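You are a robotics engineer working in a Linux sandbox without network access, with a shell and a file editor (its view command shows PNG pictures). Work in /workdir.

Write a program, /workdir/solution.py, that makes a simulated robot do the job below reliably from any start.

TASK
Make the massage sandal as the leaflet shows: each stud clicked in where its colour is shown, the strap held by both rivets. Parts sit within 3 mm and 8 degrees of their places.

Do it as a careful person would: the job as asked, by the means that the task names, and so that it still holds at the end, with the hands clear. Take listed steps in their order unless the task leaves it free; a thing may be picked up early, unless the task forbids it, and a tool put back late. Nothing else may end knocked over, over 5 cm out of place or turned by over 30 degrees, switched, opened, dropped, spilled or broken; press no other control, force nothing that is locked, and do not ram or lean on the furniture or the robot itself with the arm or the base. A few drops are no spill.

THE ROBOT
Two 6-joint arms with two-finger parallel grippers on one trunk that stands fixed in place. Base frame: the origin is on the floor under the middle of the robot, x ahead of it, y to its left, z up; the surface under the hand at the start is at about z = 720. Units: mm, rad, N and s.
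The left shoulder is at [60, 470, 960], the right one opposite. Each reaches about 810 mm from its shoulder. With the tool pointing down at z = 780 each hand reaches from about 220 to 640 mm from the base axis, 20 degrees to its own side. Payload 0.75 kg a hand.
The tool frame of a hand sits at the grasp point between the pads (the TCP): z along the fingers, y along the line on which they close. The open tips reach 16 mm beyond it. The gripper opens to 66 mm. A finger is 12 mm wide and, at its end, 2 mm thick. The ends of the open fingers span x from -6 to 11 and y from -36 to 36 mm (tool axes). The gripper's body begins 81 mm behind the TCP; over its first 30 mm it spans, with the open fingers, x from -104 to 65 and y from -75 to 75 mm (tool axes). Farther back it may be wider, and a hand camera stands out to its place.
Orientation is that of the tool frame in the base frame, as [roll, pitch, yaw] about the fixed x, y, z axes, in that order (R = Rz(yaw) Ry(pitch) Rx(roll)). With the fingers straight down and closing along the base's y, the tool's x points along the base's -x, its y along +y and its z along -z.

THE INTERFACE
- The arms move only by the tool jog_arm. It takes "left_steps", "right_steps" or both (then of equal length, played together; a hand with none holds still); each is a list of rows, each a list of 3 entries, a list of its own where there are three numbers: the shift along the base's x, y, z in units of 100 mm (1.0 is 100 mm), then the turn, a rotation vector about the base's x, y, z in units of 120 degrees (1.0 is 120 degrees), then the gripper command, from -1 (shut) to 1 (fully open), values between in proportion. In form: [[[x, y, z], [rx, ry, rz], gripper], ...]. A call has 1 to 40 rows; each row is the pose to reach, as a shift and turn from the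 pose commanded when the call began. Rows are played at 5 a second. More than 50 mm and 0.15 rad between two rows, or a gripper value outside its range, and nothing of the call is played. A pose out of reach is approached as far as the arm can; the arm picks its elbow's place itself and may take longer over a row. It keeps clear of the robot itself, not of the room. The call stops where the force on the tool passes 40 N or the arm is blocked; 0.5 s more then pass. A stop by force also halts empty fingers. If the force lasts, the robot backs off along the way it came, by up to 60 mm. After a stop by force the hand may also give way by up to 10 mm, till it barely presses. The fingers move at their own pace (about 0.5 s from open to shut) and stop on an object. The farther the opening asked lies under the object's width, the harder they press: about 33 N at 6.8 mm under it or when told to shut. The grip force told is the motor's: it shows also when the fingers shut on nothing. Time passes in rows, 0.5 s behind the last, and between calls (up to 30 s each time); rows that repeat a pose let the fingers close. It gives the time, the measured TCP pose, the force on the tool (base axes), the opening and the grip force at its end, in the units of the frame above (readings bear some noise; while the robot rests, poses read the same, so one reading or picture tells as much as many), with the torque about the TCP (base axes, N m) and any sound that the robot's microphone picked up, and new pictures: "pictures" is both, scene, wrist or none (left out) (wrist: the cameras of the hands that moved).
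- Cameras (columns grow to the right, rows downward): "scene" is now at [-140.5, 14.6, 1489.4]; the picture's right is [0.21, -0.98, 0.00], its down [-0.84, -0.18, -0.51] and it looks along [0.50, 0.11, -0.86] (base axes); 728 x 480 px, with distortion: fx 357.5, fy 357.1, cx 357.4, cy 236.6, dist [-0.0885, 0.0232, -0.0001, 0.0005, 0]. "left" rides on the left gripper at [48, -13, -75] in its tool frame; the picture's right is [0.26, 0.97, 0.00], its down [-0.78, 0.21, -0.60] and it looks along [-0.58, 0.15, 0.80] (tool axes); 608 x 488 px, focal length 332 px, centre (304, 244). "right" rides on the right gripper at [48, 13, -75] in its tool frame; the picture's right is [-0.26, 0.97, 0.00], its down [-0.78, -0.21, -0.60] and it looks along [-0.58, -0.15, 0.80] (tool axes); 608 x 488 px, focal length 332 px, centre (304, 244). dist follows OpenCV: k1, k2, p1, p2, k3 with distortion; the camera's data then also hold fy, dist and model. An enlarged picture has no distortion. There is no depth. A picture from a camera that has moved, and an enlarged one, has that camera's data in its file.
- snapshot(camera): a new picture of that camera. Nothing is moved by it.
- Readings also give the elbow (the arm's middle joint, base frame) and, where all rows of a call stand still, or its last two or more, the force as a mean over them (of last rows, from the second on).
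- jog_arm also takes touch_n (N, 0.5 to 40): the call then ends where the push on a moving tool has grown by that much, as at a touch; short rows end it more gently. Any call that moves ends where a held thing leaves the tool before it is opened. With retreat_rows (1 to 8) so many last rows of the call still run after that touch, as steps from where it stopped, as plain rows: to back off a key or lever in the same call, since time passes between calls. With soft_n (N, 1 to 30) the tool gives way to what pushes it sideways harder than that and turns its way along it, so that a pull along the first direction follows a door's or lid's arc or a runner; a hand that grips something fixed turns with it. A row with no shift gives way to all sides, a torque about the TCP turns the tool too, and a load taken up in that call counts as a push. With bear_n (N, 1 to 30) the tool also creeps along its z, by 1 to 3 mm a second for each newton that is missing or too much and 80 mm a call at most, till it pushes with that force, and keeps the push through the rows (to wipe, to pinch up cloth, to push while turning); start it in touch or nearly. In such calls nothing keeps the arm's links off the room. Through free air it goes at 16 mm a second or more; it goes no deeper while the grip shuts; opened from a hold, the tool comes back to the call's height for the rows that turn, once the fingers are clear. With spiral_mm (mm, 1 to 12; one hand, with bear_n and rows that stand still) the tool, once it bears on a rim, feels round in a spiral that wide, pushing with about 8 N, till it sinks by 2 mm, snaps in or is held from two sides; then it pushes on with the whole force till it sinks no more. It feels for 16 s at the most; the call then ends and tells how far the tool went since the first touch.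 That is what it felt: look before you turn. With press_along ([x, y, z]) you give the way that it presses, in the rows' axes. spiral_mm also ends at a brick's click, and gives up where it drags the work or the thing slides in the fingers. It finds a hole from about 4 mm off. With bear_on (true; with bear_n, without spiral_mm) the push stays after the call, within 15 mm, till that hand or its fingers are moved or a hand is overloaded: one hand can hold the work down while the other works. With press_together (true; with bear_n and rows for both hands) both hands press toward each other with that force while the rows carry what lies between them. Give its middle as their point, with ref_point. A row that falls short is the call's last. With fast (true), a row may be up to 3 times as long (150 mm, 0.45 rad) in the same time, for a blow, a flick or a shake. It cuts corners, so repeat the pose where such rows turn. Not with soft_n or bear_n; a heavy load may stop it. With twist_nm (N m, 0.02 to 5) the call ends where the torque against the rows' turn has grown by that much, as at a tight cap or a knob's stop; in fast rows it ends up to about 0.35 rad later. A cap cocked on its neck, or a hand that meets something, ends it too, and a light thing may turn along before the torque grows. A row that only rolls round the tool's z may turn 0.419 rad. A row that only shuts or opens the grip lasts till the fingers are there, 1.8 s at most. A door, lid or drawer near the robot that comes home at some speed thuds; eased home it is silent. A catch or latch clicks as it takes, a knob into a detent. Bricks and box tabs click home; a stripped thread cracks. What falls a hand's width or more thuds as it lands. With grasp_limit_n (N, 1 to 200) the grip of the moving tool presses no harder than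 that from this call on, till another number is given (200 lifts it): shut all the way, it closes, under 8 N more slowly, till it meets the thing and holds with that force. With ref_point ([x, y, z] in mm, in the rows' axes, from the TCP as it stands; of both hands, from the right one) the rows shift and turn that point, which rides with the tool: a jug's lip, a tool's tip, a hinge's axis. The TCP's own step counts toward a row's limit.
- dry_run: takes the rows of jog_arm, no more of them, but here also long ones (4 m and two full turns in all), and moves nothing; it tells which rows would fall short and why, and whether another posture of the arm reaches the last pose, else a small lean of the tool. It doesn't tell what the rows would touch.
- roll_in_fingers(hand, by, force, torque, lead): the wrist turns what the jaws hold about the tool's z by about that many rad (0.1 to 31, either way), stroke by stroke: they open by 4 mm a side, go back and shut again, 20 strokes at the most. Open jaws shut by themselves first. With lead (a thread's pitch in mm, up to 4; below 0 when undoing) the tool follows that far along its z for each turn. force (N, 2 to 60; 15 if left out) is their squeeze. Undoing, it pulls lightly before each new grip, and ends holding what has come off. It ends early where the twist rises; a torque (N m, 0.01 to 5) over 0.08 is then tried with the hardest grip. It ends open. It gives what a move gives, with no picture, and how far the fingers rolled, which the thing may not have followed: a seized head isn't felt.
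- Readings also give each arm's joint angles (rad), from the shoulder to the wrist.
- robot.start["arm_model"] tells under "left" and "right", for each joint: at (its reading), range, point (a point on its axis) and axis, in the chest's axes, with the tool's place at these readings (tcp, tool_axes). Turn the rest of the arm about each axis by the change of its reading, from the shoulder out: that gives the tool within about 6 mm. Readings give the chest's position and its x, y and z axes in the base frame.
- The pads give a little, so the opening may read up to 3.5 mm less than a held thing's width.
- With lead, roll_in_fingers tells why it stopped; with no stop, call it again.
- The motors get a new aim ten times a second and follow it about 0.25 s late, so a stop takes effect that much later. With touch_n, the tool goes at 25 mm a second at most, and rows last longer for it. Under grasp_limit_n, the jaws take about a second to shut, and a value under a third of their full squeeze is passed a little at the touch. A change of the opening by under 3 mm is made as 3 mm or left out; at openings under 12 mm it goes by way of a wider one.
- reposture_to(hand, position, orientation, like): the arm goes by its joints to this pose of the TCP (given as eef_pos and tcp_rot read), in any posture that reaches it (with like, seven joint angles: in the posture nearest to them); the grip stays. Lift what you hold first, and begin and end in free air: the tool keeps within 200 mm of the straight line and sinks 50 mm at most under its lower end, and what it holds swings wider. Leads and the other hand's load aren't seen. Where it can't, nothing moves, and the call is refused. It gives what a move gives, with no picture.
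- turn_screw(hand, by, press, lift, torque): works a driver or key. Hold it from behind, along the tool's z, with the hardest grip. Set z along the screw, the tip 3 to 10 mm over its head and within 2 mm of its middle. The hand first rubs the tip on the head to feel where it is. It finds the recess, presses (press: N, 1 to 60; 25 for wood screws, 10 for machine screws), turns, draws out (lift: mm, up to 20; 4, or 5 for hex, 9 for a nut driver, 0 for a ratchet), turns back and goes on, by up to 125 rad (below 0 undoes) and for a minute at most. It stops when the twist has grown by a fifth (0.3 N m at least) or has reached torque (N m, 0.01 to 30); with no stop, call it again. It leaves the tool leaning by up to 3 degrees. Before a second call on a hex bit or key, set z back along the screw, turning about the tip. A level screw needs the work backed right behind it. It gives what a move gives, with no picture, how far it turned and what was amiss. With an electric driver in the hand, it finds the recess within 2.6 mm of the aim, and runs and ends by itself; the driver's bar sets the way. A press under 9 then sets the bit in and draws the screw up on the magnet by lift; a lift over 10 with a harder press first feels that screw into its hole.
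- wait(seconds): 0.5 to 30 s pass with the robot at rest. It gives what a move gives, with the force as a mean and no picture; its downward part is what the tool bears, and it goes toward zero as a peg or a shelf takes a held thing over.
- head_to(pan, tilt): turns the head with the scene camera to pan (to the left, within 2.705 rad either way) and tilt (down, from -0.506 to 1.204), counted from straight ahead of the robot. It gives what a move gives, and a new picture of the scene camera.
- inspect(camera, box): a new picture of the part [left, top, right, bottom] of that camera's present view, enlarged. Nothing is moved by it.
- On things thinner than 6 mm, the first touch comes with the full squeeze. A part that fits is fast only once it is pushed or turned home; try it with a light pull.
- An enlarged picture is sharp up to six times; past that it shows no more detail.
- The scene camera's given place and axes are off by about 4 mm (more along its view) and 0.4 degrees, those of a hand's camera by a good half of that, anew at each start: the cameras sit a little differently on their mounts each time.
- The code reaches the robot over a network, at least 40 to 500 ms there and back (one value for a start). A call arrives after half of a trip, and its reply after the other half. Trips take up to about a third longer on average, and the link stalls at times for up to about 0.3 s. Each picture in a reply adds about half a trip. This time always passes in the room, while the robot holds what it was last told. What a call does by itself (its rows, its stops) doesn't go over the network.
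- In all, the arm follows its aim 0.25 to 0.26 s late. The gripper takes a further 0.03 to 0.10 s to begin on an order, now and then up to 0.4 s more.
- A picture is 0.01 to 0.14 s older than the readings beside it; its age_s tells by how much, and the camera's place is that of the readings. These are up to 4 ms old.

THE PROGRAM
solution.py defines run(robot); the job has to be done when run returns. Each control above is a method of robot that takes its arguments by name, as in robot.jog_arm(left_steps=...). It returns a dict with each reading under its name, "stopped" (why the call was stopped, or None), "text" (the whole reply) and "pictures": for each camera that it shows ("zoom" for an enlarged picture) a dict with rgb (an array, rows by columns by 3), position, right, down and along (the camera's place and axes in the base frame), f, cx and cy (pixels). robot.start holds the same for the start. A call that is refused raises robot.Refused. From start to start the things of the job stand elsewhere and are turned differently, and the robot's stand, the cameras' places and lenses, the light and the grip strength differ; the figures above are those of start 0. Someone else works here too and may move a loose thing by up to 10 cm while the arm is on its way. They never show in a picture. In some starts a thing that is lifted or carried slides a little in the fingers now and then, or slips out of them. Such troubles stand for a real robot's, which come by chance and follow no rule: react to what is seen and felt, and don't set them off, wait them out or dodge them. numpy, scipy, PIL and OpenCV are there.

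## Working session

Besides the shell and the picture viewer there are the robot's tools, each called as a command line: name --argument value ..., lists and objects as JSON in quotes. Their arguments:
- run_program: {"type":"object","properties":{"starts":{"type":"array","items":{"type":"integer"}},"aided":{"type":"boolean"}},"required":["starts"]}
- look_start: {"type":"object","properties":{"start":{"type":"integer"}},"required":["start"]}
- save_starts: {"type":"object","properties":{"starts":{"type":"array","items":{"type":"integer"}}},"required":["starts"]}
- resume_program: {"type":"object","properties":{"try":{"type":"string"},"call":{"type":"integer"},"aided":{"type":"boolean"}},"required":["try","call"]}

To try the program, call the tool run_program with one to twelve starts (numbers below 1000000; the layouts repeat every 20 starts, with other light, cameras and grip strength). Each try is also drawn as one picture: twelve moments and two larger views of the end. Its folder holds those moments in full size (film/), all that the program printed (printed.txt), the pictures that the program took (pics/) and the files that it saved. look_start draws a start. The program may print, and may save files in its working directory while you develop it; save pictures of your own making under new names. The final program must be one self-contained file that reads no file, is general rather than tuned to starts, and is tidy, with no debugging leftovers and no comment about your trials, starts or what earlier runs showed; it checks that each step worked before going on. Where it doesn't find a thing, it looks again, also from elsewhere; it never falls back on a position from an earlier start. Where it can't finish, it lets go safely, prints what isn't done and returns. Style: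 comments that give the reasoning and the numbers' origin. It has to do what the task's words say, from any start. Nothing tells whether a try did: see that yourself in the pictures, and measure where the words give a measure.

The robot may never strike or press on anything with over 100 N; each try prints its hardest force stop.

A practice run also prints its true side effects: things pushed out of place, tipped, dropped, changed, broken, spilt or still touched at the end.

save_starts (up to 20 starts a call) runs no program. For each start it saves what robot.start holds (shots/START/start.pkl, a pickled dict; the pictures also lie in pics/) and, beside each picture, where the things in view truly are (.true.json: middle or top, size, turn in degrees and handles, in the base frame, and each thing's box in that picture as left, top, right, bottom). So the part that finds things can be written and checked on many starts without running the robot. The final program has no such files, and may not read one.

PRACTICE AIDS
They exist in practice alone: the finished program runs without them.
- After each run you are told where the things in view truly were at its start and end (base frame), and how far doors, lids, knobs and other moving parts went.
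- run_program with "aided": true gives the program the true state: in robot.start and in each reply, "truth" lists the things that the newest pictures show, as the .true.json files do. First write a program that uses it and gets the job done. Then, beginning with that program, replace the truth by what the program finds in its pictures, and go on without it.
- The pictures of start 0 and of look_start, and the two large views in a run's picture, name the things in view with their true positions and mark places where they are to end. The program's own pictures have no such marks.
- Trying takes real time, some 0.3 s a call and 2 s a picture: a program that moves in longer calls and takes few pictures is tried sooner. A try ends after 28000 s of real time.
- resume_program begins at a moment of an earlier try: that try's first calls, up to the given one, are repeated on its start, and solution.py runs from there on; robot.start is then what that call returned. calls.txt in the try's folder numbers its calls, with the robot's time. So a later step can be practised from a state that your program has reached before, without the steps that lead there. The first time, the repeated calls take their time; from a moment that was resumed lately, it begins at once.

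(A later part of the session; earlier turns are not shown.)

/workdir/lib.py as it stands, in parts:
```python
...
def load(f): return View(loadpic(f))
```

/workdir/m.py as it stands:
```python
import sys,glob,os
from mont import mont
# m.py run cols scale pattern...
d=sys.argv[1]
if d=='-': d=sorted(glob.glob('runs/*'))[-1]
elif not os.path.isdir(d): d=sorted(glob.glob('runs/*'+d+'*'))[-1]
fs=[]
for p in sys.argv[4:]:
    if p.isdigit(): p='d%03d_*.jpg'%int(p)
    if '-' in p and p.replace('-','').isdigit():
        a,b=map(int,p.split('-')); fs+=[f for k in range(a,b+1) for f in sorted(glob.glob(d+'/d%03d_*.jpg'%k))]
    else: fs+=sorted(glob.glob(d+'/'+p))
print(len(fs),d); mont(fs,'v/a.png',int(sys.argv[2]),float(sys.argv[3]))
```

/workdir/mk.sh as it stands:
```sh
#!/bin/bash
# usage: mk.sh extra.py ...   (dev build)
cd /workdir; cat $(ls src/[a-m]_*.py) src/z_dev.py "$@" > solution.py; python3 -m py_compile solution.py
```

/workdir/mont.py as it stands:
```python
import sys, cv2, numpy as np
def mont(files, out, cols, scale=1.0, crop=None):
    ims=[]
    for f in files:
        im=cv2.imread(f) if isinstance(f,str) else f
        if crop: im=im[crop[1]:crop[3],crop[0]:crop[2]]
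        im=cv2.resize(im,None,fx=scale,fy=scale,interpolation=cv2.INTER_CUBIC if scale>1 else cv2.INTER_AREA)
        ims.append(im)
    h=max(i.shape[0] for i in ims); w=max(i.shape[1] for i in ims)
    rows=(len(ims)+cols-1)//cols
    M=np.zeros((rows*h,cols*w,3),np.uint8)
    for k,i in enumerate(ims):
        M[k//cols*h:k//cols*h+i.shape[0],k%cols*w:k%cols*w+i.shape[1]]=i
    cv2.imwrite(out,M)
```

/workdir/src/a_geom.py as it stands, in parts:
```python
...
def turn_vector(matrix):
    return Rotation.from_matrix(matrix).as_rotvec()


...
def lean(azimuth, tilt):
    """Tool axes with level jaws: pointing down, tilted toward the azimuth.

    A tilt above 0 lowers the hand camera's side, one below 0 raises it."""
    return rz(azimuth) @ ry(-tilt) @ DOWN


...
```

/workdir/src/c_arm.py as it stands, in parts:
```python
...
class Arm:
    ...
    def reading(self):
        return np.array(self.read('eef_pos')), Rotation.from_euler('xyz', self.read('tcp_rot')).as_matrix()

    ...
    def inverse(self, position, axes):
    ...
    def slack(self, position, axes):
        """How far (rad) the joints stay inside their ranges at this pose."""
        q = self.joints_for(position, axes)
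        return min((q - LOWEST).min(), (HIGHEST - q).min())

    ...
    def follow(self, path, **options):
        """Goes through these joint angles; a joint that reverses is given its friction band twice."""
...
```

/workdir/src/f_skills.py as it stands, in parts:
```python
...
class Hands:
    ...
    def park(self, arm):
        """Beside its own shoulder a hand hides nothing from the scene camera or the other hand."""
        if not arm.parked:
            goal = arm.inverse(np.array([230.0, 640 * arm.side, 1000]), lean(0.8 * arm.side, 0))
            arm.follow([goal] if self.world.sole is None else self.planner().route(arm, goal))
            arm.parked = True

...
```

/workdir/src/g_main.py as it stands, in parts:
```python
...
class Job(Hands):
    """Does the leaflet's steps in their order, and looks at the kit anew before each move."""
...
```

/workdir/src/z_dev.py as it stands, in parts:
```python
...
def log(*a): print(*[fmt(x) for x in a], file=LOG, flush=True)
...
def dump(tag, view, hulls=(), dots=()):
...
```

```bash
cd /workdir; cut -c1-1500 runs/024_start1/log.txt | head -40
```

```text
{'stopped': None, 'text': "left hand would fall short: row 18, 19, 20, 21, 22, 23, 24, 25, 26, 27, 28, 29, 30, 31, 32, 33, 34, 35, 36, 37, 38, 39, 40 (row 18: the arm would meet the robot's body; short by 8.0 mm and 0.0 rad; no clear posture reaches the last pose from here)", 'left hand would fall short': "row 18, 19, 20, 21, 22, 23, 24, 25, 26, 27, 28, 29, 30, 31, 32, 33, 34, 35, 36, 37, 38, 39, 40 (row 18: the arm would meet the robot's body; short by 8.0 mm and 0.0 rad; no clear posture reaches the last pose from here)", 'truth': [{'name': 'wooden sandal sole', 'centre': [472.0, 0.0, 742.0], 'size': [276.0, 108.0, 24.0], 'yaw': -90.0, 'tilt': 0, 'foot_top_z': [730.0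, 754.0]}, {'name': 'black sandal strap', 'centre': [339.0, 54.0, 763.0], 'size': [75.0, 91.0, 66.0], 'yaw': -18.0, 'tilt': 0, 'foot_top_z': [730.0, 796.0]}, {'name': 'large red massage stud', 'centre': [420.0, 210.0, 747.0], 'size': [20.0, 20.0, 22.0], 'yaw': -90.0, 'tilt': 0, 'foot_top_z': [736.0, 758.0]}, {'name': 'medium yellow massage stud', 'centre': [370.0, 260.0, 746.0], 'size': [16.0, 16.0, 21.0], 'yaw': -90.0, 'tilt': 0, 'foot_top_z': [736.0, 757.0]}, {'name': 'small blue massage stud', 'centre': [420.0, -210.0, 746.0], 'size': [13.0, 13.0, 20.0], 'yaw': -90.0, 'tilt': 0, 'foot_top_z': [736.0, 756.0]}, {'name': 'large red massage stud', 'centre': [540.0, -210.0, 740.0], 'size': [20.0, 20.0, 22.0], 'yaw': 88.0, 'tilt': 90, 'foot_top_z': [726.0, 754.0]}, {'name': 'medium yellow massage stud', 'centre': [
740 left hand would fall short: row 14, 15, 16, 17, 18, 19, 20, 21, 22, 23, 24, 25, 26, 27, 28, 29, 30, 31, 32, 33, 34, 35, 36, 37, 38, 39, 40 (row 14: the arm would meet the robot's body; short by 7.0 mm and 0.0 rad; no clear posture reaches the last pose from here)
780 left hand would fall short: row 23, 24, 25, 26, 27, 28, 29, 30, 31, 32, 33, 34, 35, 36, 37, 38, 39, 40 (row 23: the arm would meet the robot's body; short by 7.0 mm and 0.0 rad; no clear posture reaches the last pose from here)
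820 left hand would fall short: row 23, 24, 25, 26, 27, 28, 29, 30, 31, 32, 33, 34, 35, 36, 37, 38, 39, 40 (row 23: the arm would meet the robot's body; short by 7.0 mm and 0.0 rad; no clear posture reaches the last pose from here)
860 every row is in reach
900 every row is in reach
{'left': {'at': [0.56549, 0.0089, 0.0, 1.64375, 0.00157, 1.50151, 0.56461], 'range': [[-3.05433, 3.05433], [-1.81514, 1.22173], [0.0, 0.0], [0.03491, 3.10669], [-3.05433, 3.05433], [-1.8326, 2.19911], [-3.05433, 3.05433]], 'point': [[60.0, 470.0, -48.1], [60.0, 470.0, 0.0], [60.0, 470.0, 0.0], [112.5, 436.7, 299.5], [280.8, 329.8, 283.1], [365.0, 276.4, 274.9], [363.8, 277.0, 170.2]], 'axis': [[0.0, 0.0, -1.0], [0.5359, 0.8443, 0.0], [0.0, 0.0, 0.0], [0.5359, 0.8443, 0.0], [-0.8415, 0.5341, 0.0818], [0.5358, 0.8444, -0.0016], [0.0114, -0.0053, 0.9999]], 'slides': [False, False, False, False, False, False, False], 'tcp': [362.8, 277.5, 75.2], 'tool_axes': [[-0.9999, -0.0001, 0.0106], [0.0, 1.0, 0.0053], [-0.0106, 0.0053, -0.9999]]}, 'right': {'at': [0.96185, 0.56531, 0.0, 0.91141, 0.00192, 1.67918, 0.95906], 'range': [[-3.05433, 3.05433], [-1.81514, 1.22173], [0.0, 0.0], [0.03491, 3.10669], [-3.05433, 3.05433], [-1.8326, 2.19911], [-3.05433, 3.05433]], 'point': [[60.0, -470.0, -48.0], [60.0, -470.0, 0.0], [60.0, -470.0, 0.0], [180.7, -296.9, 221.4], [294.6, -133.6, 240.2], [351.5, -51.9, 249.6], [350.5, -53.0, 144.8]], 'axis': [[0.0, 0.0, 1.0], [-0.8203, 0.572, 0.0], [0.0, 0.0, 0.0], [-0.8203, 0.572, 0.0], [0.5695, 0.8166, 0.0939], [-0.8204, 0.5718, 0.002], [-0.0098, -0.0107, -0.9999]], 'slides': [False, False, False, False, False, False, False], 'tcp': [349.6, -54.1, 49.9], 'tool_axes': [[-1.0, -0.0022, 0.0091], [-0.0023, 0.9999, -0.0106], [-0.009, -0.0107, -0.9999]]}}
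t: 0.0
left_eef_pos: [362.6, 277.5, 1035.2]
left_tcp_rot: [3.136, -0.01, -3.141]
left_force: [-0.1, -0.3, -0.1]
left_torque: [-0.03, 0.02, -0.02]
left_grip_width: 65.9
left_finger_force: 0.1
left_joint angles: [0.565, 0.009, 0.0, 1.644, 0.002, 1.501, 0.565]
left_elbow: [113.0, 437.0, 1258.8]
right_eef_pos: [349.6, -54.1, 1009.9]
right_tcp_rot: [-3.131, -0.009, -3.14]
right_force: [0.2, 0.3, -0.2]
right_torque: [0.0, 0.0, 0.0]
right_grip_width: 65.9
right_finger_force: 0.0
right_joint angles: [0.962, 0.565, 0.0, 0.911, 0.002, 1.679, 0.958]
right_elbow: [181.0, -297.0, 1181.2]
chest position: [-0.0, 0.1, 960.0]
chest axes: [[1.0, 0.0, 0.0], [0.0, 1.0, 0.0], [0.0, 0.0, 1.0]]
head pan, tilt: [-0.134, 1.007]
```

```bash
cd /workdir; cat > exp/dry2.py <<'EOF'
STEPS=0
import re
def dry(arm, poses):
    P, R = arm.reading()
    steps = [[((p - P) / 100).tolist(), (turn_vector(a @ R.T) / (2 * np.pi / 3)).tolist(), -0.3] for p, a in poses]
    try:
        t = arm.link.robot.dry_run(**{arm.name + '_steps': steps})['text']
    except Exception as e:
        return None, 'REF ' + str(e)
    m = re.search(r'\(row (\d+): (.*?); short by ([\d.]+) mm and ([\d.]+) rad', t)
    return ((int(m[1]) - 1, m[2], float(m[3]), float(m[4])) if m else None), t
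def run(robot):
    job = Job(robot)
    L, R = job.arms
    job.park(R); job.park(L)
    out = []
    L.follow([L.inverse(np.array([400., 100, 900]), lean(0, 0))])
    # fingertips as a probe
    for y in (-50, 100, 250):
        for x in (20, 100, 130, 150, 170, 190):
            A = lean(0, 0)
            poses = [(np.array([x, y, 1000.]), A)] + [(np.array([x, y, 900. - 5 * k]), A) for k in range(39)]
            r, t = dry(L, poses); log('down', x, y, r, poses[r[0]][0] if r else None)
    for az in range(-180, 180, 30):
        for tilt in (-40, -20, 0, 20, 40, 50):
            A = lean(np.radians(az), np.radians(tilt))
            p0 = np.array([350., 130, 900])
            if L.slack(np.array([300., 130, 760]), A) < 0: continue
            L.follow([L.inverse(p0, A)])
            for z in (735, 750, 775, 800):
                poses = [(np.array([380., 130, z]), A)] + [(np.array([380. - 6 * k, 130, z]), A) for k in range(39)]
                r, t = dry(L, poses); log('side', az, tilt, z, r, poses[r[0]][0] if r else None)
                out.append((az, tilt, z, r, poses[r[0]][0] if r else None))
    pickle.dump(out, open('out.pkl', 'wb'))
EOF
./mk.sh exp/dry2.py
```

```text
(no output)
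```

run_program --starts '[1]' --aided true

```text
start 1: the program ran to its end; ended at 222 s after 322 calls; force stops 0; side effects: none; picture: runs/025_start1/film.png
truly, at the start (base frame, mm): wooden sandal sole middle [472.0, 0.0, 742.0], turned -90.0 degrees; black sandal strap middle [339.0, 54.0, 763.0], turned -18.0 degrees; large red massage stud middle [420.0, 210.0, 747.0], turned -90.0 degrees; medium yellow massage stud middle [370.0, 260.0, 746.0], turned -90.0 degrees; small blue massage stud middle [420.0, -210.0, 746.0], turned -90.0 degrees; large red massage stud middle [540.0, -210.0, 740.0], turned 88.0 degrees; medium yellow massage stud middle [537.0, 178.0, 738.0], turned -80.0 degrees; small blue massage stud middle [384.0, 155.0, 736.0], turned 49.0 degrees; medium yellow massage stud middle [517.0, -245.0, 738.0], turned -35.0 degrees; large red massage stud middle [488.0, 319.0, 741.0], turned 81.0 degrees; medium yellow massage stud middle [434.0, -305.0, 738.0], turned 5.0 degrees; small blue massage stud middle [420.0, 260.0, 746.0], turned -90.0 degrees; brass rivet middle [335.0, -180.0, 736.0], turned 5.0 degrees; brass rivet middle [310.0, -242.0, 736.0], turned 19.0 degrees; grey work board middle [410.0, 0.0, 732.0], turned -90.0 degrees
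truly, at the end (base frame, mm): wooden sandal sole middle [472.0, 0.0, 742.0], turned -90.0 degrees; black sandal strap middle [339.0, 54.0, 763.0], turned -18.0 degrees; large red massage stud middle [420.0, 210.0, 747.0], turned -90.0 degrees; medium yellow massage stud middle [370.0, 260.0, 746.0], turned -90.0 degrees; small blue massage stud middle [420.0, -210.0, 746.0], turned -90.0 degrees; large red massage stud middle [540.0, -210.0, 740.0], turned 88.0 degrees; medium yellow massage stud middle [537.0, 178.0, 738.0], turned -80.0 degrees; small blue massage stud middle [384.0, 155.0, 736.0], turned 49.0 degrees; medium yellow massage stud middle [517.0, -245.0, 738.0], turned -35.0 degrees; large red massage stud middle [488.0, 319.0, 741.0], turned 81.0 degrees; medium yellow massage stud middle [434.0, -305.0, 738.0], turned 5.0 degrees; small blue massage stud middle [420.0, 260.0, 746.0], turned -90.0 degrees; brass rivet middle [335.0, -180.0, 736.0], turned 5.0 degrees; brass rivet middle [310.0, -242.0, 736.0], turned 19.0 degrees; grey work board middle [410.0, 0.0, 732.0], turned -90.0 degrees; pale blue toothbrush middle [715.0, 291.0, 727.0], turned 95.0 degrees
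```

```bash
cd /workdir; grep down runs/025_start1/log.txt | cut -c1-150; python3 - <<'EOF'
import pickle,collections
o=pickle.load(open('runs/025_start1/out.pkl','rb'))
T=collections.defaultdict(list)
for az,t,z,r,p in o:
    T[az,t].append('-' if r is None else '%d%s'%(p[0]+r[2],'' if 'body' in r[1] else '?'))
for k,v in T.items(): print(k,*v,end=' | ')
EOF
```

```text
down 20 -50 (13, "the arm would meet the robot's body", 7.0, 0.0) [20.0, -50.0, 840.0]
down 100 -50 (13, "the arm would meet the robot's body", 7.0, 0.0) [100.0, -50.0, 840.0]
down 130 -50 (13, "the arm would meet the robot's body", 6.0, 0.0) [130.0, -50.0, 840.0]
down 150 -50 (13, "the arm would meet the robot's body", 6.0, 0.0) [150.0, -50.0, 840.0]
down 170 -50 (13, "the arm would meet the robot's body", 7.0, 0.0) [170.0, -50.0, 840.0]
down 190 -50 (19, "the arm would meet the robot's body", 4.0, 0.0) [190.0, -50.0, 810.0]
down 20 100 (13, "the arm would meet the robot's body", 7.0, 0.0) [20.0, 100.0, 840.0]
down 100 100 (13, "the arm would meet the robot's body", 6.0, 0.0) [100.0, 100.0, 840.0]
down 130 100 (13, "the arm would meet the robot's body", 7.0, 0.0) [130.0, 100.0, 840.0]
down 150 100 (13, "the arm would meet the robot's body", 7.0, 0.0) [150.0, 100.0, 840.0]
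down 170 100 (13, "the arm would meet the robot's body", 7.0, 0.0) [170.0, 100.0, 840.0]
down 190 100 (19, "the arm would meet the robot's body", 3.0, 0.0) [190.0, 100.0, 810.0]
down 20 250 (13, "the arm would meet the robot's body", 7.0, 0.0) [20.0, 250.0, 840.0]
down 100 250 (13, "the arm would meet the robot's body", 6.0, 0.0) [100.0, 250.0, 840.0]
down 130 250 (13, "the arm would meet the robot's body", 6.0, 0.0) [130.0, 250.0, 840.0]
down 150 250 (13, "the arm would meet the robot's body", 6.0, 0.0) [150.0, 250.0, 840.0]
down 170 250 (13, "the arm would meet the robot's body", 7.0, 0.0) [170.0, 250.0, 840.0]
down 190 250 (19, "the arm would meet the robot's body", 4.0, 0.0) [190.0, 250.0, 810.0]
(-180, -40) 338 340 340 340 | (-180, -20) 321 321 303 209 | (-180, 0) 277 202 202 193 | (-180, 20) 185 185 184 184 | (-180, 40) 170 176 186 187 | (-180, 50) 402? 390? 189 189 | (-150, -40) 328 328 329 327 | (-150, -20) 311 303 241 218 | (-150, 0) 229 227 227 216 | (-150, 20) 210 210 211 207 | (-150, 40) 200 201 203 204 | (-150, 50) 195 198 205 205 | (-120, -40) 282 282 277 269 | (-120, -20) 268 263 248 232 | (-120, 0) 251 242 238 224 | (-120, 20) 239 232 231 220 | (-120, 40) 226 226 224 223 | (-120, 50) 221 221 220 220 | (-90, -40) 254 254 255 238 | (-90, -20) 252 251 235 227 | (-90, 0) 252 237 234 224 | (-90, 20) 253 253 237 231 | (-90, 40) 253 252 251 235 | (-90, 50) 253 253 254 247 | (-60, -40) 406? 390? 225 221 | (-60, -20) 237 234 230 220 | (-60, 0) 250 243 239 225 | (-30, -40) 400? 389? 208 208 | (-30, -20) 217 217 212 208 | (-30, 0) 241 232 227 214 | (-30, 40) 289 284 279 274 | (0, -40) 174 182 194 194 | (0, -20) 189 189 192 192 | (0, 0) 243 207 204 193 | (0, 20) 269 269 222 203 | (0, 40) 303 280 281 276 | (0, 50) 342 333 310 283 | (30, -40) 199 202 207 207 | (30, -20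) 216 216 213 208 | (30, 0) 231 231 229 215 | (30, 20) 258 252 245 225 | (30, 40) 297 287 277 263 | (30, 50) 326 314 289 266 | (60, -40) 224 224 222 217 | (60, -20) 236 231 225 217 | (60, 0) 249 249 242 232 | (60, 20) 265 264 249 244 | (60, 40) 277 277 273 256 | (60, 50) 285 285 285 261 | (90, -40) 251 251 249 234 | (90, -20) 251 251 236 234 | (90, 0) 252 252 236 232 | (90, 20) 252 252 237 234 | (90, 40) 252 252 253 236 | (90, 50) 417? 400? 385? 237 | (150, -40) 326 327 327 327 | (150, 0) 273 227 227 218 | (150, 20) 212 212 212 208 | (150, 40) 400? 387? 204 205 | (150, 50) 460? 449? 444? 449? | 
```

```bash
cd /workdir; for s in 1 22 23 24; do echo "== $s"; awk '/^USE/{printf "\n%s %s %s h%s az%s:", $1,$2,$3,$5,$6} /^    tip/{t=$2 $3 $4} /\[stroke/{printf " %s>%s", t,$2} /\[bear/{printf "b%s", $2} /\[seated/{printf " S%s", $2} /\[press/{p=$2; f=$(10)} /^SET/{printf " p%s F%s %s", p, f, $4}' runs/023_start$s/log.txt | cut -c1-330; echo; done
```

```text
== 1

USE blue 19.94 h9 az0.0: [0.19,0.25,2.67]>4.8] S8.0] p7] F17.3] True
USE blue 48.84 h2 az0.0: [-0.68,0.1,2.48]>1.2]b1.1] [0.09,0.12,2.96]>-1.6]b0.1] [0.38,-0.78,2.46]>1.0]b1.1] [-1.8,0.3,3.2]>0.3]b0.3]
USE blue 49.88 h2 az4.45: [1.0,-0.3,4.2]>3.2] S8.0] p12] F27.8] True
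USE red 21.8 h0 az0.0:
USE red 21.8 h0 az0.52:
USE red 21.8 h0 az4.45:
USE red 21.8 h0 az0.0:

== 22

USE yellow 17.05 h1 az5.76: [0.02,-0.31,2.56]>1.7]b8.4] S8.3] p14] F25.8] True
USE blue 49.13 h5 az4.45: [-0.3,0.4,3.2]>-1.4]b0.5] [-0.3,-0.0,3.2]>-1.6]b0.2] [1.23,-0.87,2.5]>1.5]b1.5] [0.14,1.33,2.49]>1.1]b7.2] S7.8] p14] F26.8] True
USE yellow 50.34 h4 az6.02: [0.38,0.52,1.93]>3.4] S5.7] p56] F2.6] False

== 23

USE blue 18.98 h5 az1.31: [0.6,-0.02,2.67]>3.6] S8.5] p7] F20.4] True
USE red 32.64 h7 az2.36: [-0.12,-0.29,2.72]>0.4]b0.6] [0.1,0.1,3.0]>4.2] S7.8] p14] F27.7] True
USE blue 50.36 h9 az2.36: [-0.1,0.2,3.7]>0.2]b0.1] [-0.1,0.3,3.2]>4.2] S8.3] p14] F24.5] True
USE yellow 50.42 h6 az2.09: [0.4,0.3,3.5]>2.3]b8.2] S8.1] p14] F24.1] True
USE yellow 19.68 h8 az2.36: [0.4,0.2,3.2]>5.1] S8.0] p7] F20.0] True
USE red 16.72 h3 az2.09: [0.1,0.1,3.1]>5.2] S8.2] p7] F27.0] True
USE yellow 20.22 h1 az2.09: [-0.2,0.5,3.0]>1.4]b1.4] [-0.5,-0.1,3.4]>1.3]b1.4] [-0.4,1.1,3.1]>4.2] S8.1] p14] F29.8] True

== 24

USE blue 24.81 h5 az0.0: [-0.7,0.2,3.7]>3.9] S8.2] p7] F20.6] True
USE blue 52.06 h2 az5.76: [0.2,0.1,3.0]>-0.2]b-0.1] [-0.0,-0.5,3.1]>0.7]b0.9] [2.0,-0.4,5.9]>0.0]b0.0] [-0.9,0.9,3.2]>3.8] S3.8] p56] F2.6] False
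USE yellow 49.92 h1 az6.02: [-0.25,0.09,1.28]>-2.7]b0.1] [0.6,-0.5,3.0]>0.5]b0.4] [1.85,-0.24,2.79]>1.5]b1.5] [-1.19,1.23,2.36]>1.5]b1.6]
USE yellow 52.72 h4 az6.02: [0.4,0.9,3.3]>-1.4]b-0.1] [0.82,-0.22,2.82]>-0.2]b7.9] S7.9] p56] F16.0] False
USE yellow 48.16 h4 az1.83: [0.44,-0.1,2.73]>0.4]b0.6] [-0.6,-0.3,3.0]>-1.4]b0.5] [0.2,1.7,3.4]>0.4]b0.4] [2.0,0.6,6.4]>2.9]b8.2] S8.2] p14] F24.4] True
USE red 21.69 h7 az0.52: [-1.0,1.9,3.9]>0.9]b0.9] [0.3,-0.6,4.3]>3.5] S8.2] p7] F21.6] True
USE yellow 51.31 h6 az4.71: [0.53,0.56,3.0]>4.8] S7.8] p13] F24.5] True
USE red 19.36 h3 az0.26: [0.11,-0.04,2.67]>5.6] S8.6] p7] F18.7] True
USE blue 49.7 h2 az0.0: [0.6,0.4,3.2]>4.5] S4.6] p56] F2.2] False
```

```bash
cd /workdir; cat src/b_vision.py | sed -n 1,330p
```

```text
# ---------------------------------------------------------------- pictures
class View:
    """An undistorted picture and its camera's place in some frame."""

    def __init__(self, picture, position=np.zeros(3), axes=np.eye(3)):
        """Position and axes are those of the wanted frame in the base frame."""
        self.rgb = np.asarray(picture['rgb'], np.float32)
        self.f = float(picture['f'])
        self.centre = np.array([picture['cx'], picture['cy']]) - 0.5   # to pixel middles
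        self.size = np.array(self.rgb.shape[1::-1])
        u, _, v = np.linalg.svd(np.array([picture[k] for k in ('right', 'down', 'along')], float).T)
        self.origin, self.axes = axes.T @ (picture['position'] - position), axes.T @ u @ v
        self.masks = {}

    def depth(self, points):
        return (points - self.origin) @ self.axes[:, 2]

    def project(self, points):
        v = (points - self.origin) @ self.axes
        return self.centre + self.f * v[..., :2] / np.maximum(v[..., 2:], 1.0)

    def ray(self, pixel):
        d = (np.asarray(pixel, float) - self.centre) / self.f
        return np.concatenate([d, np.ones(d.shape[:-1] + (1,))], -1) @ self.axes.T

    def on_level(self, pixel, z):
        d = self.ray(pixel)
        return self.origin + d * (z - self.origin[2]) / d[..., 2:]

    def scale(self, points):
        """Pixels per mm at these points."""
        return self.f / np.maximum(self.depth(points), 1.0)

    def inside(self, pixels, margin=0):
        return np.all((pixels >= margin) & (pixels < self.size - margin), -1)

    def sample(self, pixels, image=None):
        """The picture, or an image of its size, at a table of pixels."""
        return cv2.remap(np.asarray(self.rgb if image is None else image, np.float32), pixels.astype(np.float32),
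                         None, cv2.INTER_LINEAR, borderMode=cv2.BORDER_REPLICATE)

    def zoom_box(self, point, width):
        """The part of the picture that is width mm wide round a point; sharp up to six times."""
        half = np.clip(width * self.scale(point) / self.size[0], 1 / 6, 0.98) * self.size / 2
        middle = np.clip(self.project(point), half, self.size - half)
        return np.r_[middle - half, middle + half].astype(int).tolist()

    def mask(self, colour):
        """Pixels of this colour, told by ratios so that shade does not matter.

        With a = log(R/G) and b = log(B/G), grey is at (0, 0), wood on the line
        b = -1.5 a, yellow and brass near (0.3, -1.2), red at (1.1, -0.1) and blue
        at (-0.5, 0.5). The limits lie about a third of the way to each."""
        if not self.masks:
            logs = np.log(cv2.GaussianBlur(self.rgb, (0, 0), 0.9) + 8)
            a = logs[..., 0] - logs[..., 1] + 0.04      # the board's grey is a little blue
            b = logs[..., 2] - logs[..., 1] - 0.02
            yellow = (-b - 1.6 * a > 0.2) & (b < -0.4) & (a > 0.05)
            self.masks = {'yellow': yellow, 'brass': yellow,
                          'red': (a + 0.66 * b > 0.33) & (a > 0.4),
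                          'blue': (b - a > 0.45) & (b > 0.2),
                          'wood': (a > 0.13) & (b < -0.16) & (np.abs(b + 1.5 * a) < 0.22)}
        return self.masks[colour]

    def rims(self, colour, gap):
        """The rims of the patches of this colour, with highlights up to gap pixels wide filled."""
        size = 2 * int(gap / 2 + 0.5) + 1
        mask = cv2.morphologyEx(self.mask(colour).astype(np.uint8), cv2.MORPH_CLOSE,
                                cv2.getStructuringElement(cv2.MORPH_ELLIPSE, (size, size)))
        return [c[:, 0] for c in cv2.findContours(mask, cv2.RETR_EXTERNAL, cv2.CHAIN_APPROX_NONE)[0]]


class Hull:
    """The silhouette of convex points: its corners and the outward normal of the side after each."""

    def __init__(self, view, points):
        pixels = view.project(points)
        self.order = cv2.convexHull(pixels.astype(np.float32), returnPoints=False)[:, 0]
        self.corners = pixels[self.order]
        self.sides = np.concatenate([self.corners[1:], self.corners[:1]]) - self.corners
        self.normals = self.sides[:, ::-1] * [1, -1] / (norm(self.sides)[:, None] + 1e-9)

    def outside(self, pixels):
        """How far pixels lie outside (inside: below 0)."""
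        return (pixels @ self.normals.T - (self.corners * self.normals).sum(1)).max(-1)

    def paint(self, image, corner=0, value=1):
        return cv2.fillConvexPoly(image, np.int32(np.clip(self.corners - corner, -3e4, 3e4) * 16), value, shift=4)


def solve(residuals, start, spread, rounds=12):
    """Robust least squares with a prior: the parameters lie within spread of 0.

    Residuals are in units of their noise; far ones count less (Cauchy weights),
    with a scale that shrinks as the fit settles. Returns parameters and residuals."""
    x = np.array(start, float)
    r = residuals(x)
    for _ in range(rounds if len(r) else 0):
        jacobian = np.array([(residuals(x + step) - r) / 0.004 for step in np.diag(spread * 0.004)]).T
        weight = 1 / (1 + (r / max(2.0, 2.5 * np.median(np.abs(r)))) ** 2)
        normal = jacobian.T @ (weight[:, None] * jacobian) + np.eye(len(x))
        step = np.linalg.solve(normal, -jacobian.T @ (weight * r) - x / spread)
        step *= min(1.0, 1.5 / (norm(step) + 1e-9))
        x = x + step * spread
        r = residuals(x)
        if norm(step) < 0.003:
            break
    return x, r


def shifted(pose, pivot, x):
    """A pose after a turn by x[3:] about the pivot and a shift by x[:3], both in its own axes."""
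    position, axes = pose
    rotation = turn(axes @ x[3:])
    return pivot + axes @ x[:3] + rotation @ (position - pivot), rotation @ axes


# ---------------------------------------------------------------- poses from edges
def outline(view, pieces, pose, hidden):
    """The points of a thing's silhouette that nothing hides.

    Returns them in the thing's frame, their normals in the picture and their pieces' numbers."""
    placed = [piece.at(*pose) for piece in pieces]
    shown = [k for k, points in enumerate(placed)
             if view.depth(points).min() > 10 and view.inside(view.project(points), -100).any()]
    hulls = {k: Hull(view, placed[k]) for k in shown}
    depths = {k: view.depth(placed[k]).mean() for k in shown}
    covers = [Hull(view, points) for points in hidden]
    found = [(np.zeros((0, 3)), np.zeros((0, 2)), np.zeros(0, int))]
    for k, hull in hulls.items():
        scale, lengths = view.f / depths[k], norm(hull.sides)
        places = np.arange(0, lengths.sum() - 1e-6, max(0.6 * scale, 2))
        side = np.searchsorted(np.cumsum(lengths), places)
        share = 1 - ((np.cumsum(lengths)[side] - places) / (lengths[side] + 1e-9))[:, None]
        corners = pieces[k].points[hull.order]
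        points = corners[side] + (np.roll(corners, -1, 0) - corners)[side] * share
        pixels = view.project(pose[0] + points @ pose[1].T)
        clear = view.inside(pixels, 6)
        # A piece of the same colour blots an edge out even from behind.
        others = [hulls[j] for j in shown if j != k and pieces[j].solid
                  and (depths[j] < depths[k] or pieces[j].colour == pieces[k].colour)]
        for cover in covers + others:
            clear[clear] = cover.outside(pixels[clear]) > max(0.5 * scale, 1)
        found.append((points[clear], hull.normals[side[clear]], np.full(clear.sum(), k)))
    return [np.concatenate(column) for column in zip(*found)]


def nearest_edges(view, pixels, normals, reach, tints):
    """For each pixel the best edge of its tint within reach along its normal, and its strength."""
    steps = np.maximum(0.5, reach / 14)[:, None] * np.arange(-24, 25)
    lines = pixels[:, None] + normals[:, None] * steps[..., None]
    tangents = (normals[:, ::-1] * [1, -1])[:, None] * np.clip(reach / 4, 0.3, 1)[:, None, None]
    colours = sum(view.sample(lines + tangents * shift) for shift in (-3, -1, 1, 3)) / 4
    logs = np.log(colours + 12)
    jump = logs[:, :-6] - logs[:, 6:]
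    # In deep shade hue fades, so any step in brightness counts a little as well.
    strength = np.maximum((jump * tints[:, None]).sum(2) + 0.15 * np.abs(jump.mean(2)), 0)
    best = (strength * np.exp(-0.5 * (steps[:, 3:-3] / reach[:, None]) ** 2)).argmax(1)
    rows = np.arange(len(pixels))[:, None]
    window = np.clip(best[:, None] + np.arange(-2, 9), 0, steps.shape[1] - 1)
    colours, steps = colours[rows, window], steps[rows, window]
    rise = np.maximum((np.diff(colours, axis=1) * (colours[:, -1:] - colours[:, :1])).sum(2), 1e-3) ** 2
    offset = ((steps[:, 1:] + steps[:, :-1]) / 2 * rise).sum(1) / rise.sum(1)
    return pixels + normals * offset[:, None], strength[rows[:, 0], best]


def trace(views, pieces, pose, pivot, spread, hidden=(), reaches=(1.5, 0.8, 0.4, 0.3)):
    """Refines a pose on the pictures' edges, which are sought within reaches (mm) in turn.

    The pose may be off by spread (three shifts, three turns about the pivot). Returns it,
    and for each piece how many points of its outline show and how many lie on an edge."""
    x, tints = np.zeros(6), np.array([TINTS[piece.colour] for piece in pieces])
    shown = good = np.zeros(len(pieces))
    for reach in reaches:
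        found, (position, axes) = [], shifted(pose, pivot, x)
        for view in views:
            points, normals, numbers = outline(view, pieces, (position, axes), hidden)
            if len(points):
                placed = position + points @ axes.T
                scale = view.scale(placed)
                edges, strength = nearest_edges(view, view.project(placed), normals,
                                                np.maximum(reach * scale, 1.5), tints[numbers])
                noise = np.maximum(0.12 * scale, 0.5) + 0.08 * reach * scale
                found.append((view, points, normals / noise[:, None], edges, strength > 0.06, numbers))
        if not found:
            break

        def residuals(x):
            position, axes = shifted(pose, pivot, x)
            return np.concatenate([((view.project(position + points @ axes.T) - edges) * normals).sum(1)[sharp]
                                   for view, points, normals, edges, sharp, _ in found])

        x, r = solve(residuals, x, np.asarray(spread, float), 6)
        sharp, numbers = (np.concatenate([f[k] for f in found]) for k in (4, 5))
        shown = np.bincount(numbers, minlength=len(pieces))
        good = np.bincount(numbers[sharp], np.abs(r) < 1.3, len(pieces))
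        for f, part in zip(found, np.split(np.abs(r) < 1.3, np.cumsum([f[4].sum() for f in found]))):  #DEV
            f[0].traced = {**getattr(f[0], 'traced', {}), id(pieces[0]): (f[3][f[4]], part)}  #DEV
    return shifted(pose, pivot, x), shown, good


# ---------------------------------------------------------------- studs in pictures
class Blob:
    """A patch of one colour, with its rim found to a fraction of a pixel."""

    def __init__(self, view, rim, scale, hidden=()):
        self.view, self.scale, self.light = view, scale, view.rgb.max(2)
        self.corner = np.maximum(rim.min(0) - int(12 * scale) - 2, 0)
        span = np.minimum(rim.max(0) + int(12 * scale) + 2, view.size) - self.corner
        self.patch = cv2.fillPoly(np.zeros(span[::-1], np.uint8), [rim - self.corner], 1)
        self.middle = self.middle_of(self.patch)
        pick = np.arange(0, len(rim), max(1, len(rim) // 90))
        tangent = (np.roll(rim, -3, 0) - np.roll(rim, 3, 0))[pick] + 1e-6
        outward = tangent[:, ::-1] * [-1, 1] / norm(tangent)[:, None]
        # The true edge is where the colour is half way from the inside's to the outside's.
        colours = view.sample(rim[pick, None] + outward[:, None] * np.linspace(-3.5, 3.5, 15)[:, None])
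        inner, outer = colours[:, :2].mean(1), colours[:, -2:].mean(1)
        contrast = inner - outer
        contrast -= 0.7 * contrast.mean(1, keepdims=True)       # shading tells less than hue
        share = ((colours - outer[:, None]) * contrast[:, None]).sum(2) / (
            ((inner - outer) * contrast).sum(1, keepdims=True) + 1e-6)
        self.rim = rim[pick] + outward * (np.clip(share, 0, 1).sum(1) * 0.5 - 3.75)[:, None]
        # Where a finger or the picture's edge cuts the patch, its rim is no silhouette.
        self.cut, self.seen = ~view.inside(self.rim, 3), np.ones_like(self.patch)
        for cover in (Hull(view, points) for points in hidden):
            self.cut |= cover.outside(self.rim) < 0.8 * scale
            cover.paint(self.seen, self.corner, 0)
        self.seen |= self.patch

    def middle_of(self, patch):
        m = cv2.moments(patch, True)
        return np.array([m['m10'], m['m01']]) / max(m['m00'], 1) + self.corner

    def drawn(self, shape, centre, axis):
        patch = np.zeros_like(self.patch)
        for points in shape.at(centre, axis):
            Hull(self.view, points).paint(patch, self.corner)
        return patch & self.seen

    def overlap(self, shape, centre, axis):
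        """Common area of patch and silhouette over their joint area."""
        drawn = self.drawn(shape, centre, axis)
        return np.count_nonzero(drawn & self.patch) / np.count_nonzero(drawn | self.patch)

    def misfit(self, shape, centre, axis):
        """Distances in mm from the rim to the shape's silhouette."""
        d = np.minimum(*[Hull(self.view, points).outside(self.rim) for points in shape.at(centre, axis)])
        return np.where(self.cut, np.maximum(d, 0), d) / self.scale

    def align(self, shape, axis, depth, leeway):
        """Where a stud with this axis covers the patch; its size may change depth by leeway mm."""
        view = self.view
        centre = view.origin + view.ray(self.middle) * depth + axis * shape.height * 0.35
        drawn = self.drawn(shape, centre, axis)
        centre = centre + (view.ray(self.middle) - view.ray(self.middle_of(drawn))) * depth
        farther = depth * (np.sqrt(np.count_nonzero(drawn) / np.count_nonzero(self.patch)) - 1)
        return centre + view.ray(self.middle) * np.clip(farther, -leeway, leeway)

    def fit(self, shape, centre, axis, shift, swing):
        """The pose within shift (mm) and swing (rad) of a rough one whose silhouette fits best."""
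        axes, pivot = axes_along(axis), centre - axis * shape.height / 2

        def pose(x):
            tilted = unit(axes @ np.r_[x[3:], 1])
            return pivot + x[:3] + tilted * shape.height / 2, tilted

        x, _ = solve(lambda x: self.misfit(shape, *pose(x)) / max(0.15, 0.5 / self.scale),
                     np.zeros(5), np.array([shift] * 3 + [swing] * 2), 6)
        return pose(x)

    def shading(self, shape, centre, axis):
        """How badly light from above explains the patch's brightness, as a share of its mean.

        This tells a dome from an underside with its stem, which look alike in outline."""
        view, axes = self.view, axes_along(axis)
        points, normals = centre + shape.skin @ axes.T, shape.normals @ axes.T
        pixels, sight = view.project(points), unit(view.origin - centre)
        head, pin = (Hull(view, p).outside(pixels) for p in shape.at(centre, axis))
        covered = (pin < 0) & ~shape.on_pin if axis @ sight > 0 else (head < 0) & shape.on_pin
        weight = np.maximum(normals @ sight - 0.15, 0) * shape.areas * ~covered * (np.minimum(head, pin) < -0.3 * self.scale)
        light = view.sample(pixels[None], self.light)[0]
        weight *= view.sample(pixels[None] - self.corner, self.seen)[0] > 0.5
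        terms = np.c_[np.ones(len(light)), normals[:, 2]]
        factors = np.linalg.lstsq(terms * weight[:, None] ** 0.5, light * weight ** 0.5, rcond=None)[0]
        model = terms @ factors if factors[1] > 0 else np.average(light, weights=weight + 1e-9)
        return np.average(np.abs(light - model), weights=weight + 1e-9) / np.average(light, weights=weight + 1e-9)

    def identify(self, kind, axes, depth, leeway):
        """Tries a stud with these axes, and refines the likeliest of each sort.

        Returns the best one's flaw (about its misfit in mm), centre and axis."""
        shape, fine, tried = SHAPES[kind], [], []
        rough = [(self.align(shape, axis, depth, leeway), axis) for axis in axes]
        rough = sorted(((self.overlap(shape, *pose), pose) for pose in rough), key=lambda r: -r[0])
        for k, (overlap, (centre, axis)) in enumerate(rough):
            upright = abs(axis[2]) > 0.95
            if overlap > rough[0][0] - 0.12 and (upright or len(tried) < 5) and not any(
                    angle_between(axis, a) < 0.4 for a in tried):
                tried.append(axis)
                pose = self.fit(shape, centre, axis, leeway / 2, 0.04)
                misfit = np.minimum(np.abs(self.misfit(shape, *pose)), 1.5)
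                flaw = np.sqrt(np.mean(misfit ** 2)) + 2 * (1 - self.overlap(shape, *pose))
                # Brass mirrors its surroundings, so its shading tells little.
                flaw += self.shading(shape, *pose) * (1 if kind == 'brass' else 5)
                fine.append((flaw, self.align(shape, axis, depth, leeway), axis) if upright else (flaw, *pose))
        return min(fine, key=lambda f: f[0])

    def kind(self, colour):
        """Plastic is evenly bright; brass is dull, with a glint about twice as bright."""
        light = self.light[tuple((np.argwhere(self.patch) + self.corner[::-1]).T)]
        glints = np.median(light) < 0.62 * np.percentile(light, 97)
        return colour if colour not in ('yellow', 'brass') else 'brass' if glints else 'yellow'

    def on_wood(self):
        """Whether there is wood nearly all round, from 2 to 4 mm off."""
        gap = cv2.distanceTransform(1 - self.patch, cv2.DIST_L2, 3) / self.scale
        ring = np.argwhere((gap > 2) & (gap < 4) & (self.seen > 0)) + self.corner[::-1]
        return len(ring) > 0 and self.view.mask('wood')[tuple(ring.T)].mean() > 0.7


def find_blobs(view, colour, scale, hidden=()):
    """Patches of this colour that are about as large as a stud (90 to 350 mm2) at that scale."""
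    return [Blob(view, rim, scale, hidden) for rim in view.rims(colour, 0.8 * scale)
            if 35 < cv2.contourArea(rim) / scale ** 2 < 900]


def resting_axes():
    """How a stud can rest: on its stem, on its dome, on its side, or propped on stem or dome."""
```

```bash
cd /workdir; grep -B4 "sole is not where" runs/023_start1/log.txt | cut -c1-150; python3 m.py 023_start1 2 1 'd*nosole*'; cp v/a.png v/b.png; grep -B3 "not in sight" runs/023_start24/log.txt | cut -c1-150;  python3 m.py 023_start24 2 1 'd*nosole*'
```

```text
USE red 21.8 1.23 0 0.0
    arrived left [5.2, -0.3, -1.0] [-0.81, 1.63, -0.19]
    spots 2 [np.int64(0)]
    d133 nosole
FAILED the sole is not where it was
--
USE red 21.8 1.43 0 0.52
    arrived left [-2.3, 1.8, -16.5] [2.53, 0.47, -0.12]
    spots 3 [np.int64(0)]
    d138 nosole
FAILED the sole is not where it was
--
USE red 21.8 1.53 0 4.45
    arrived left [-8.6, 4.2, -16.0] [0.38, 2.27, 0.03]
    spots 3 [np.int64(2), np.int64(0)]
    d143 nosole
FAILED the sole is not where it was
--
USE red 21.8 1.48 0 0.0
    arrived left [-4.4, 0.7, -17.7] [1.97, 0.48, 0.38]
    spots 3 [np.int64(1), np.int64(0)]
    d148 nosole
FAILED the sole is not where it was
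4 runs/023_start1
  [pulled [-68.-3.j]] 213.2 [393.7, -73.0, 772.1] F [5.2, 4.3, 0.0] w 11.6  
sole 0.51 2 11 [336.4, -73.6, 754.0] [-0.19, -0.74, 0.87] ([398.0, -74.0, 742.0], -8.0, 0)
    d50 nosole
FAILED the holes of the sole are not in sight
--
  [pulled [-11.+34.j  -5.-12.j   5. +2.j]] 422.4 [388.6, -44.1, 771.4] F [-4.0, -9.7, 3.8] w 11.6  
sole 0.63 3 10 [361.2, -36.2, 754.2] [-0.3, -2.4, -16.6] ([392.0, -46.0, 742.0], -15.0, 0)
    d109 nosole
FAILED the holes of the sole are not in sight
--
board 11 [411.9, 52.1, 0.0] -0.12
sole 0.87 16 19 [387.4, 104.8, 754.1] [-0.0, -0.1, -15.1] ([384.0, 105.0, 742.0], -15.0, 0)
   strap fits [(1344, 270), (1325, 150)] [np.float64(0.17872340425531916), np.float64(0.24257425742574257)]
FAILED the strap is not in sight
--
board 11 [411.9, 52.1, 0.0] -0.12
sole 0.87 16 19 [387.4, 104.8, 754.1] [-0.0, -0.1, -15.1] ([384.0, 105.0, 742.0], -15.0, 0)
   strap fits [(1343, 270), (1322, 150)] [np.float64(0.1391304347826087), np.float64(0.21226415094339623)]
FAILED the strap is not in sight
--
board 11 [411.9, 52.1, 0.0] -0.12
sole 0.86 16 17 [386.7, 103.2, 754.1] [-0.0, -0.1, -14.1] ([383.0, 103.0, 742.0], -14.0, 0)
   strap fits [(1344, 270), (1322, 150)] [np.float64(0.17094017094017094), np.float64(0.23076923076923078)]
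FAILED the strap is not in sight
--
board 11 [412.0, 52.1, 0.0] -0.13
sole 0.8 16 17 [390.4, 99.8, 754.1] [-0.0, -0.1, -12.2] ([387.0, 100.0, 742.0], -12.0, 0)
   strap fits [(1344, 270), (1323, 150)] [np.float64(0.17410714285714285), np.float64(0.23671497584541062)]
FAILED the strap is not in sight
--
board 11 [412.0, 52.1, 0.0] -0.13
sole 0.8 16 17 [390.4, 99.8, 754.1] [-0.0, -0.1, -12.2] ([387.0, 100.0, 742.0], -12.0, 0)
   strap fits [(1343, 270), (1322, 150)] [np.float64(0.19213973799126638), np.float64(0.21951219512195122)]
FAILED the strap is not in sight
2 runs/023_start24
```

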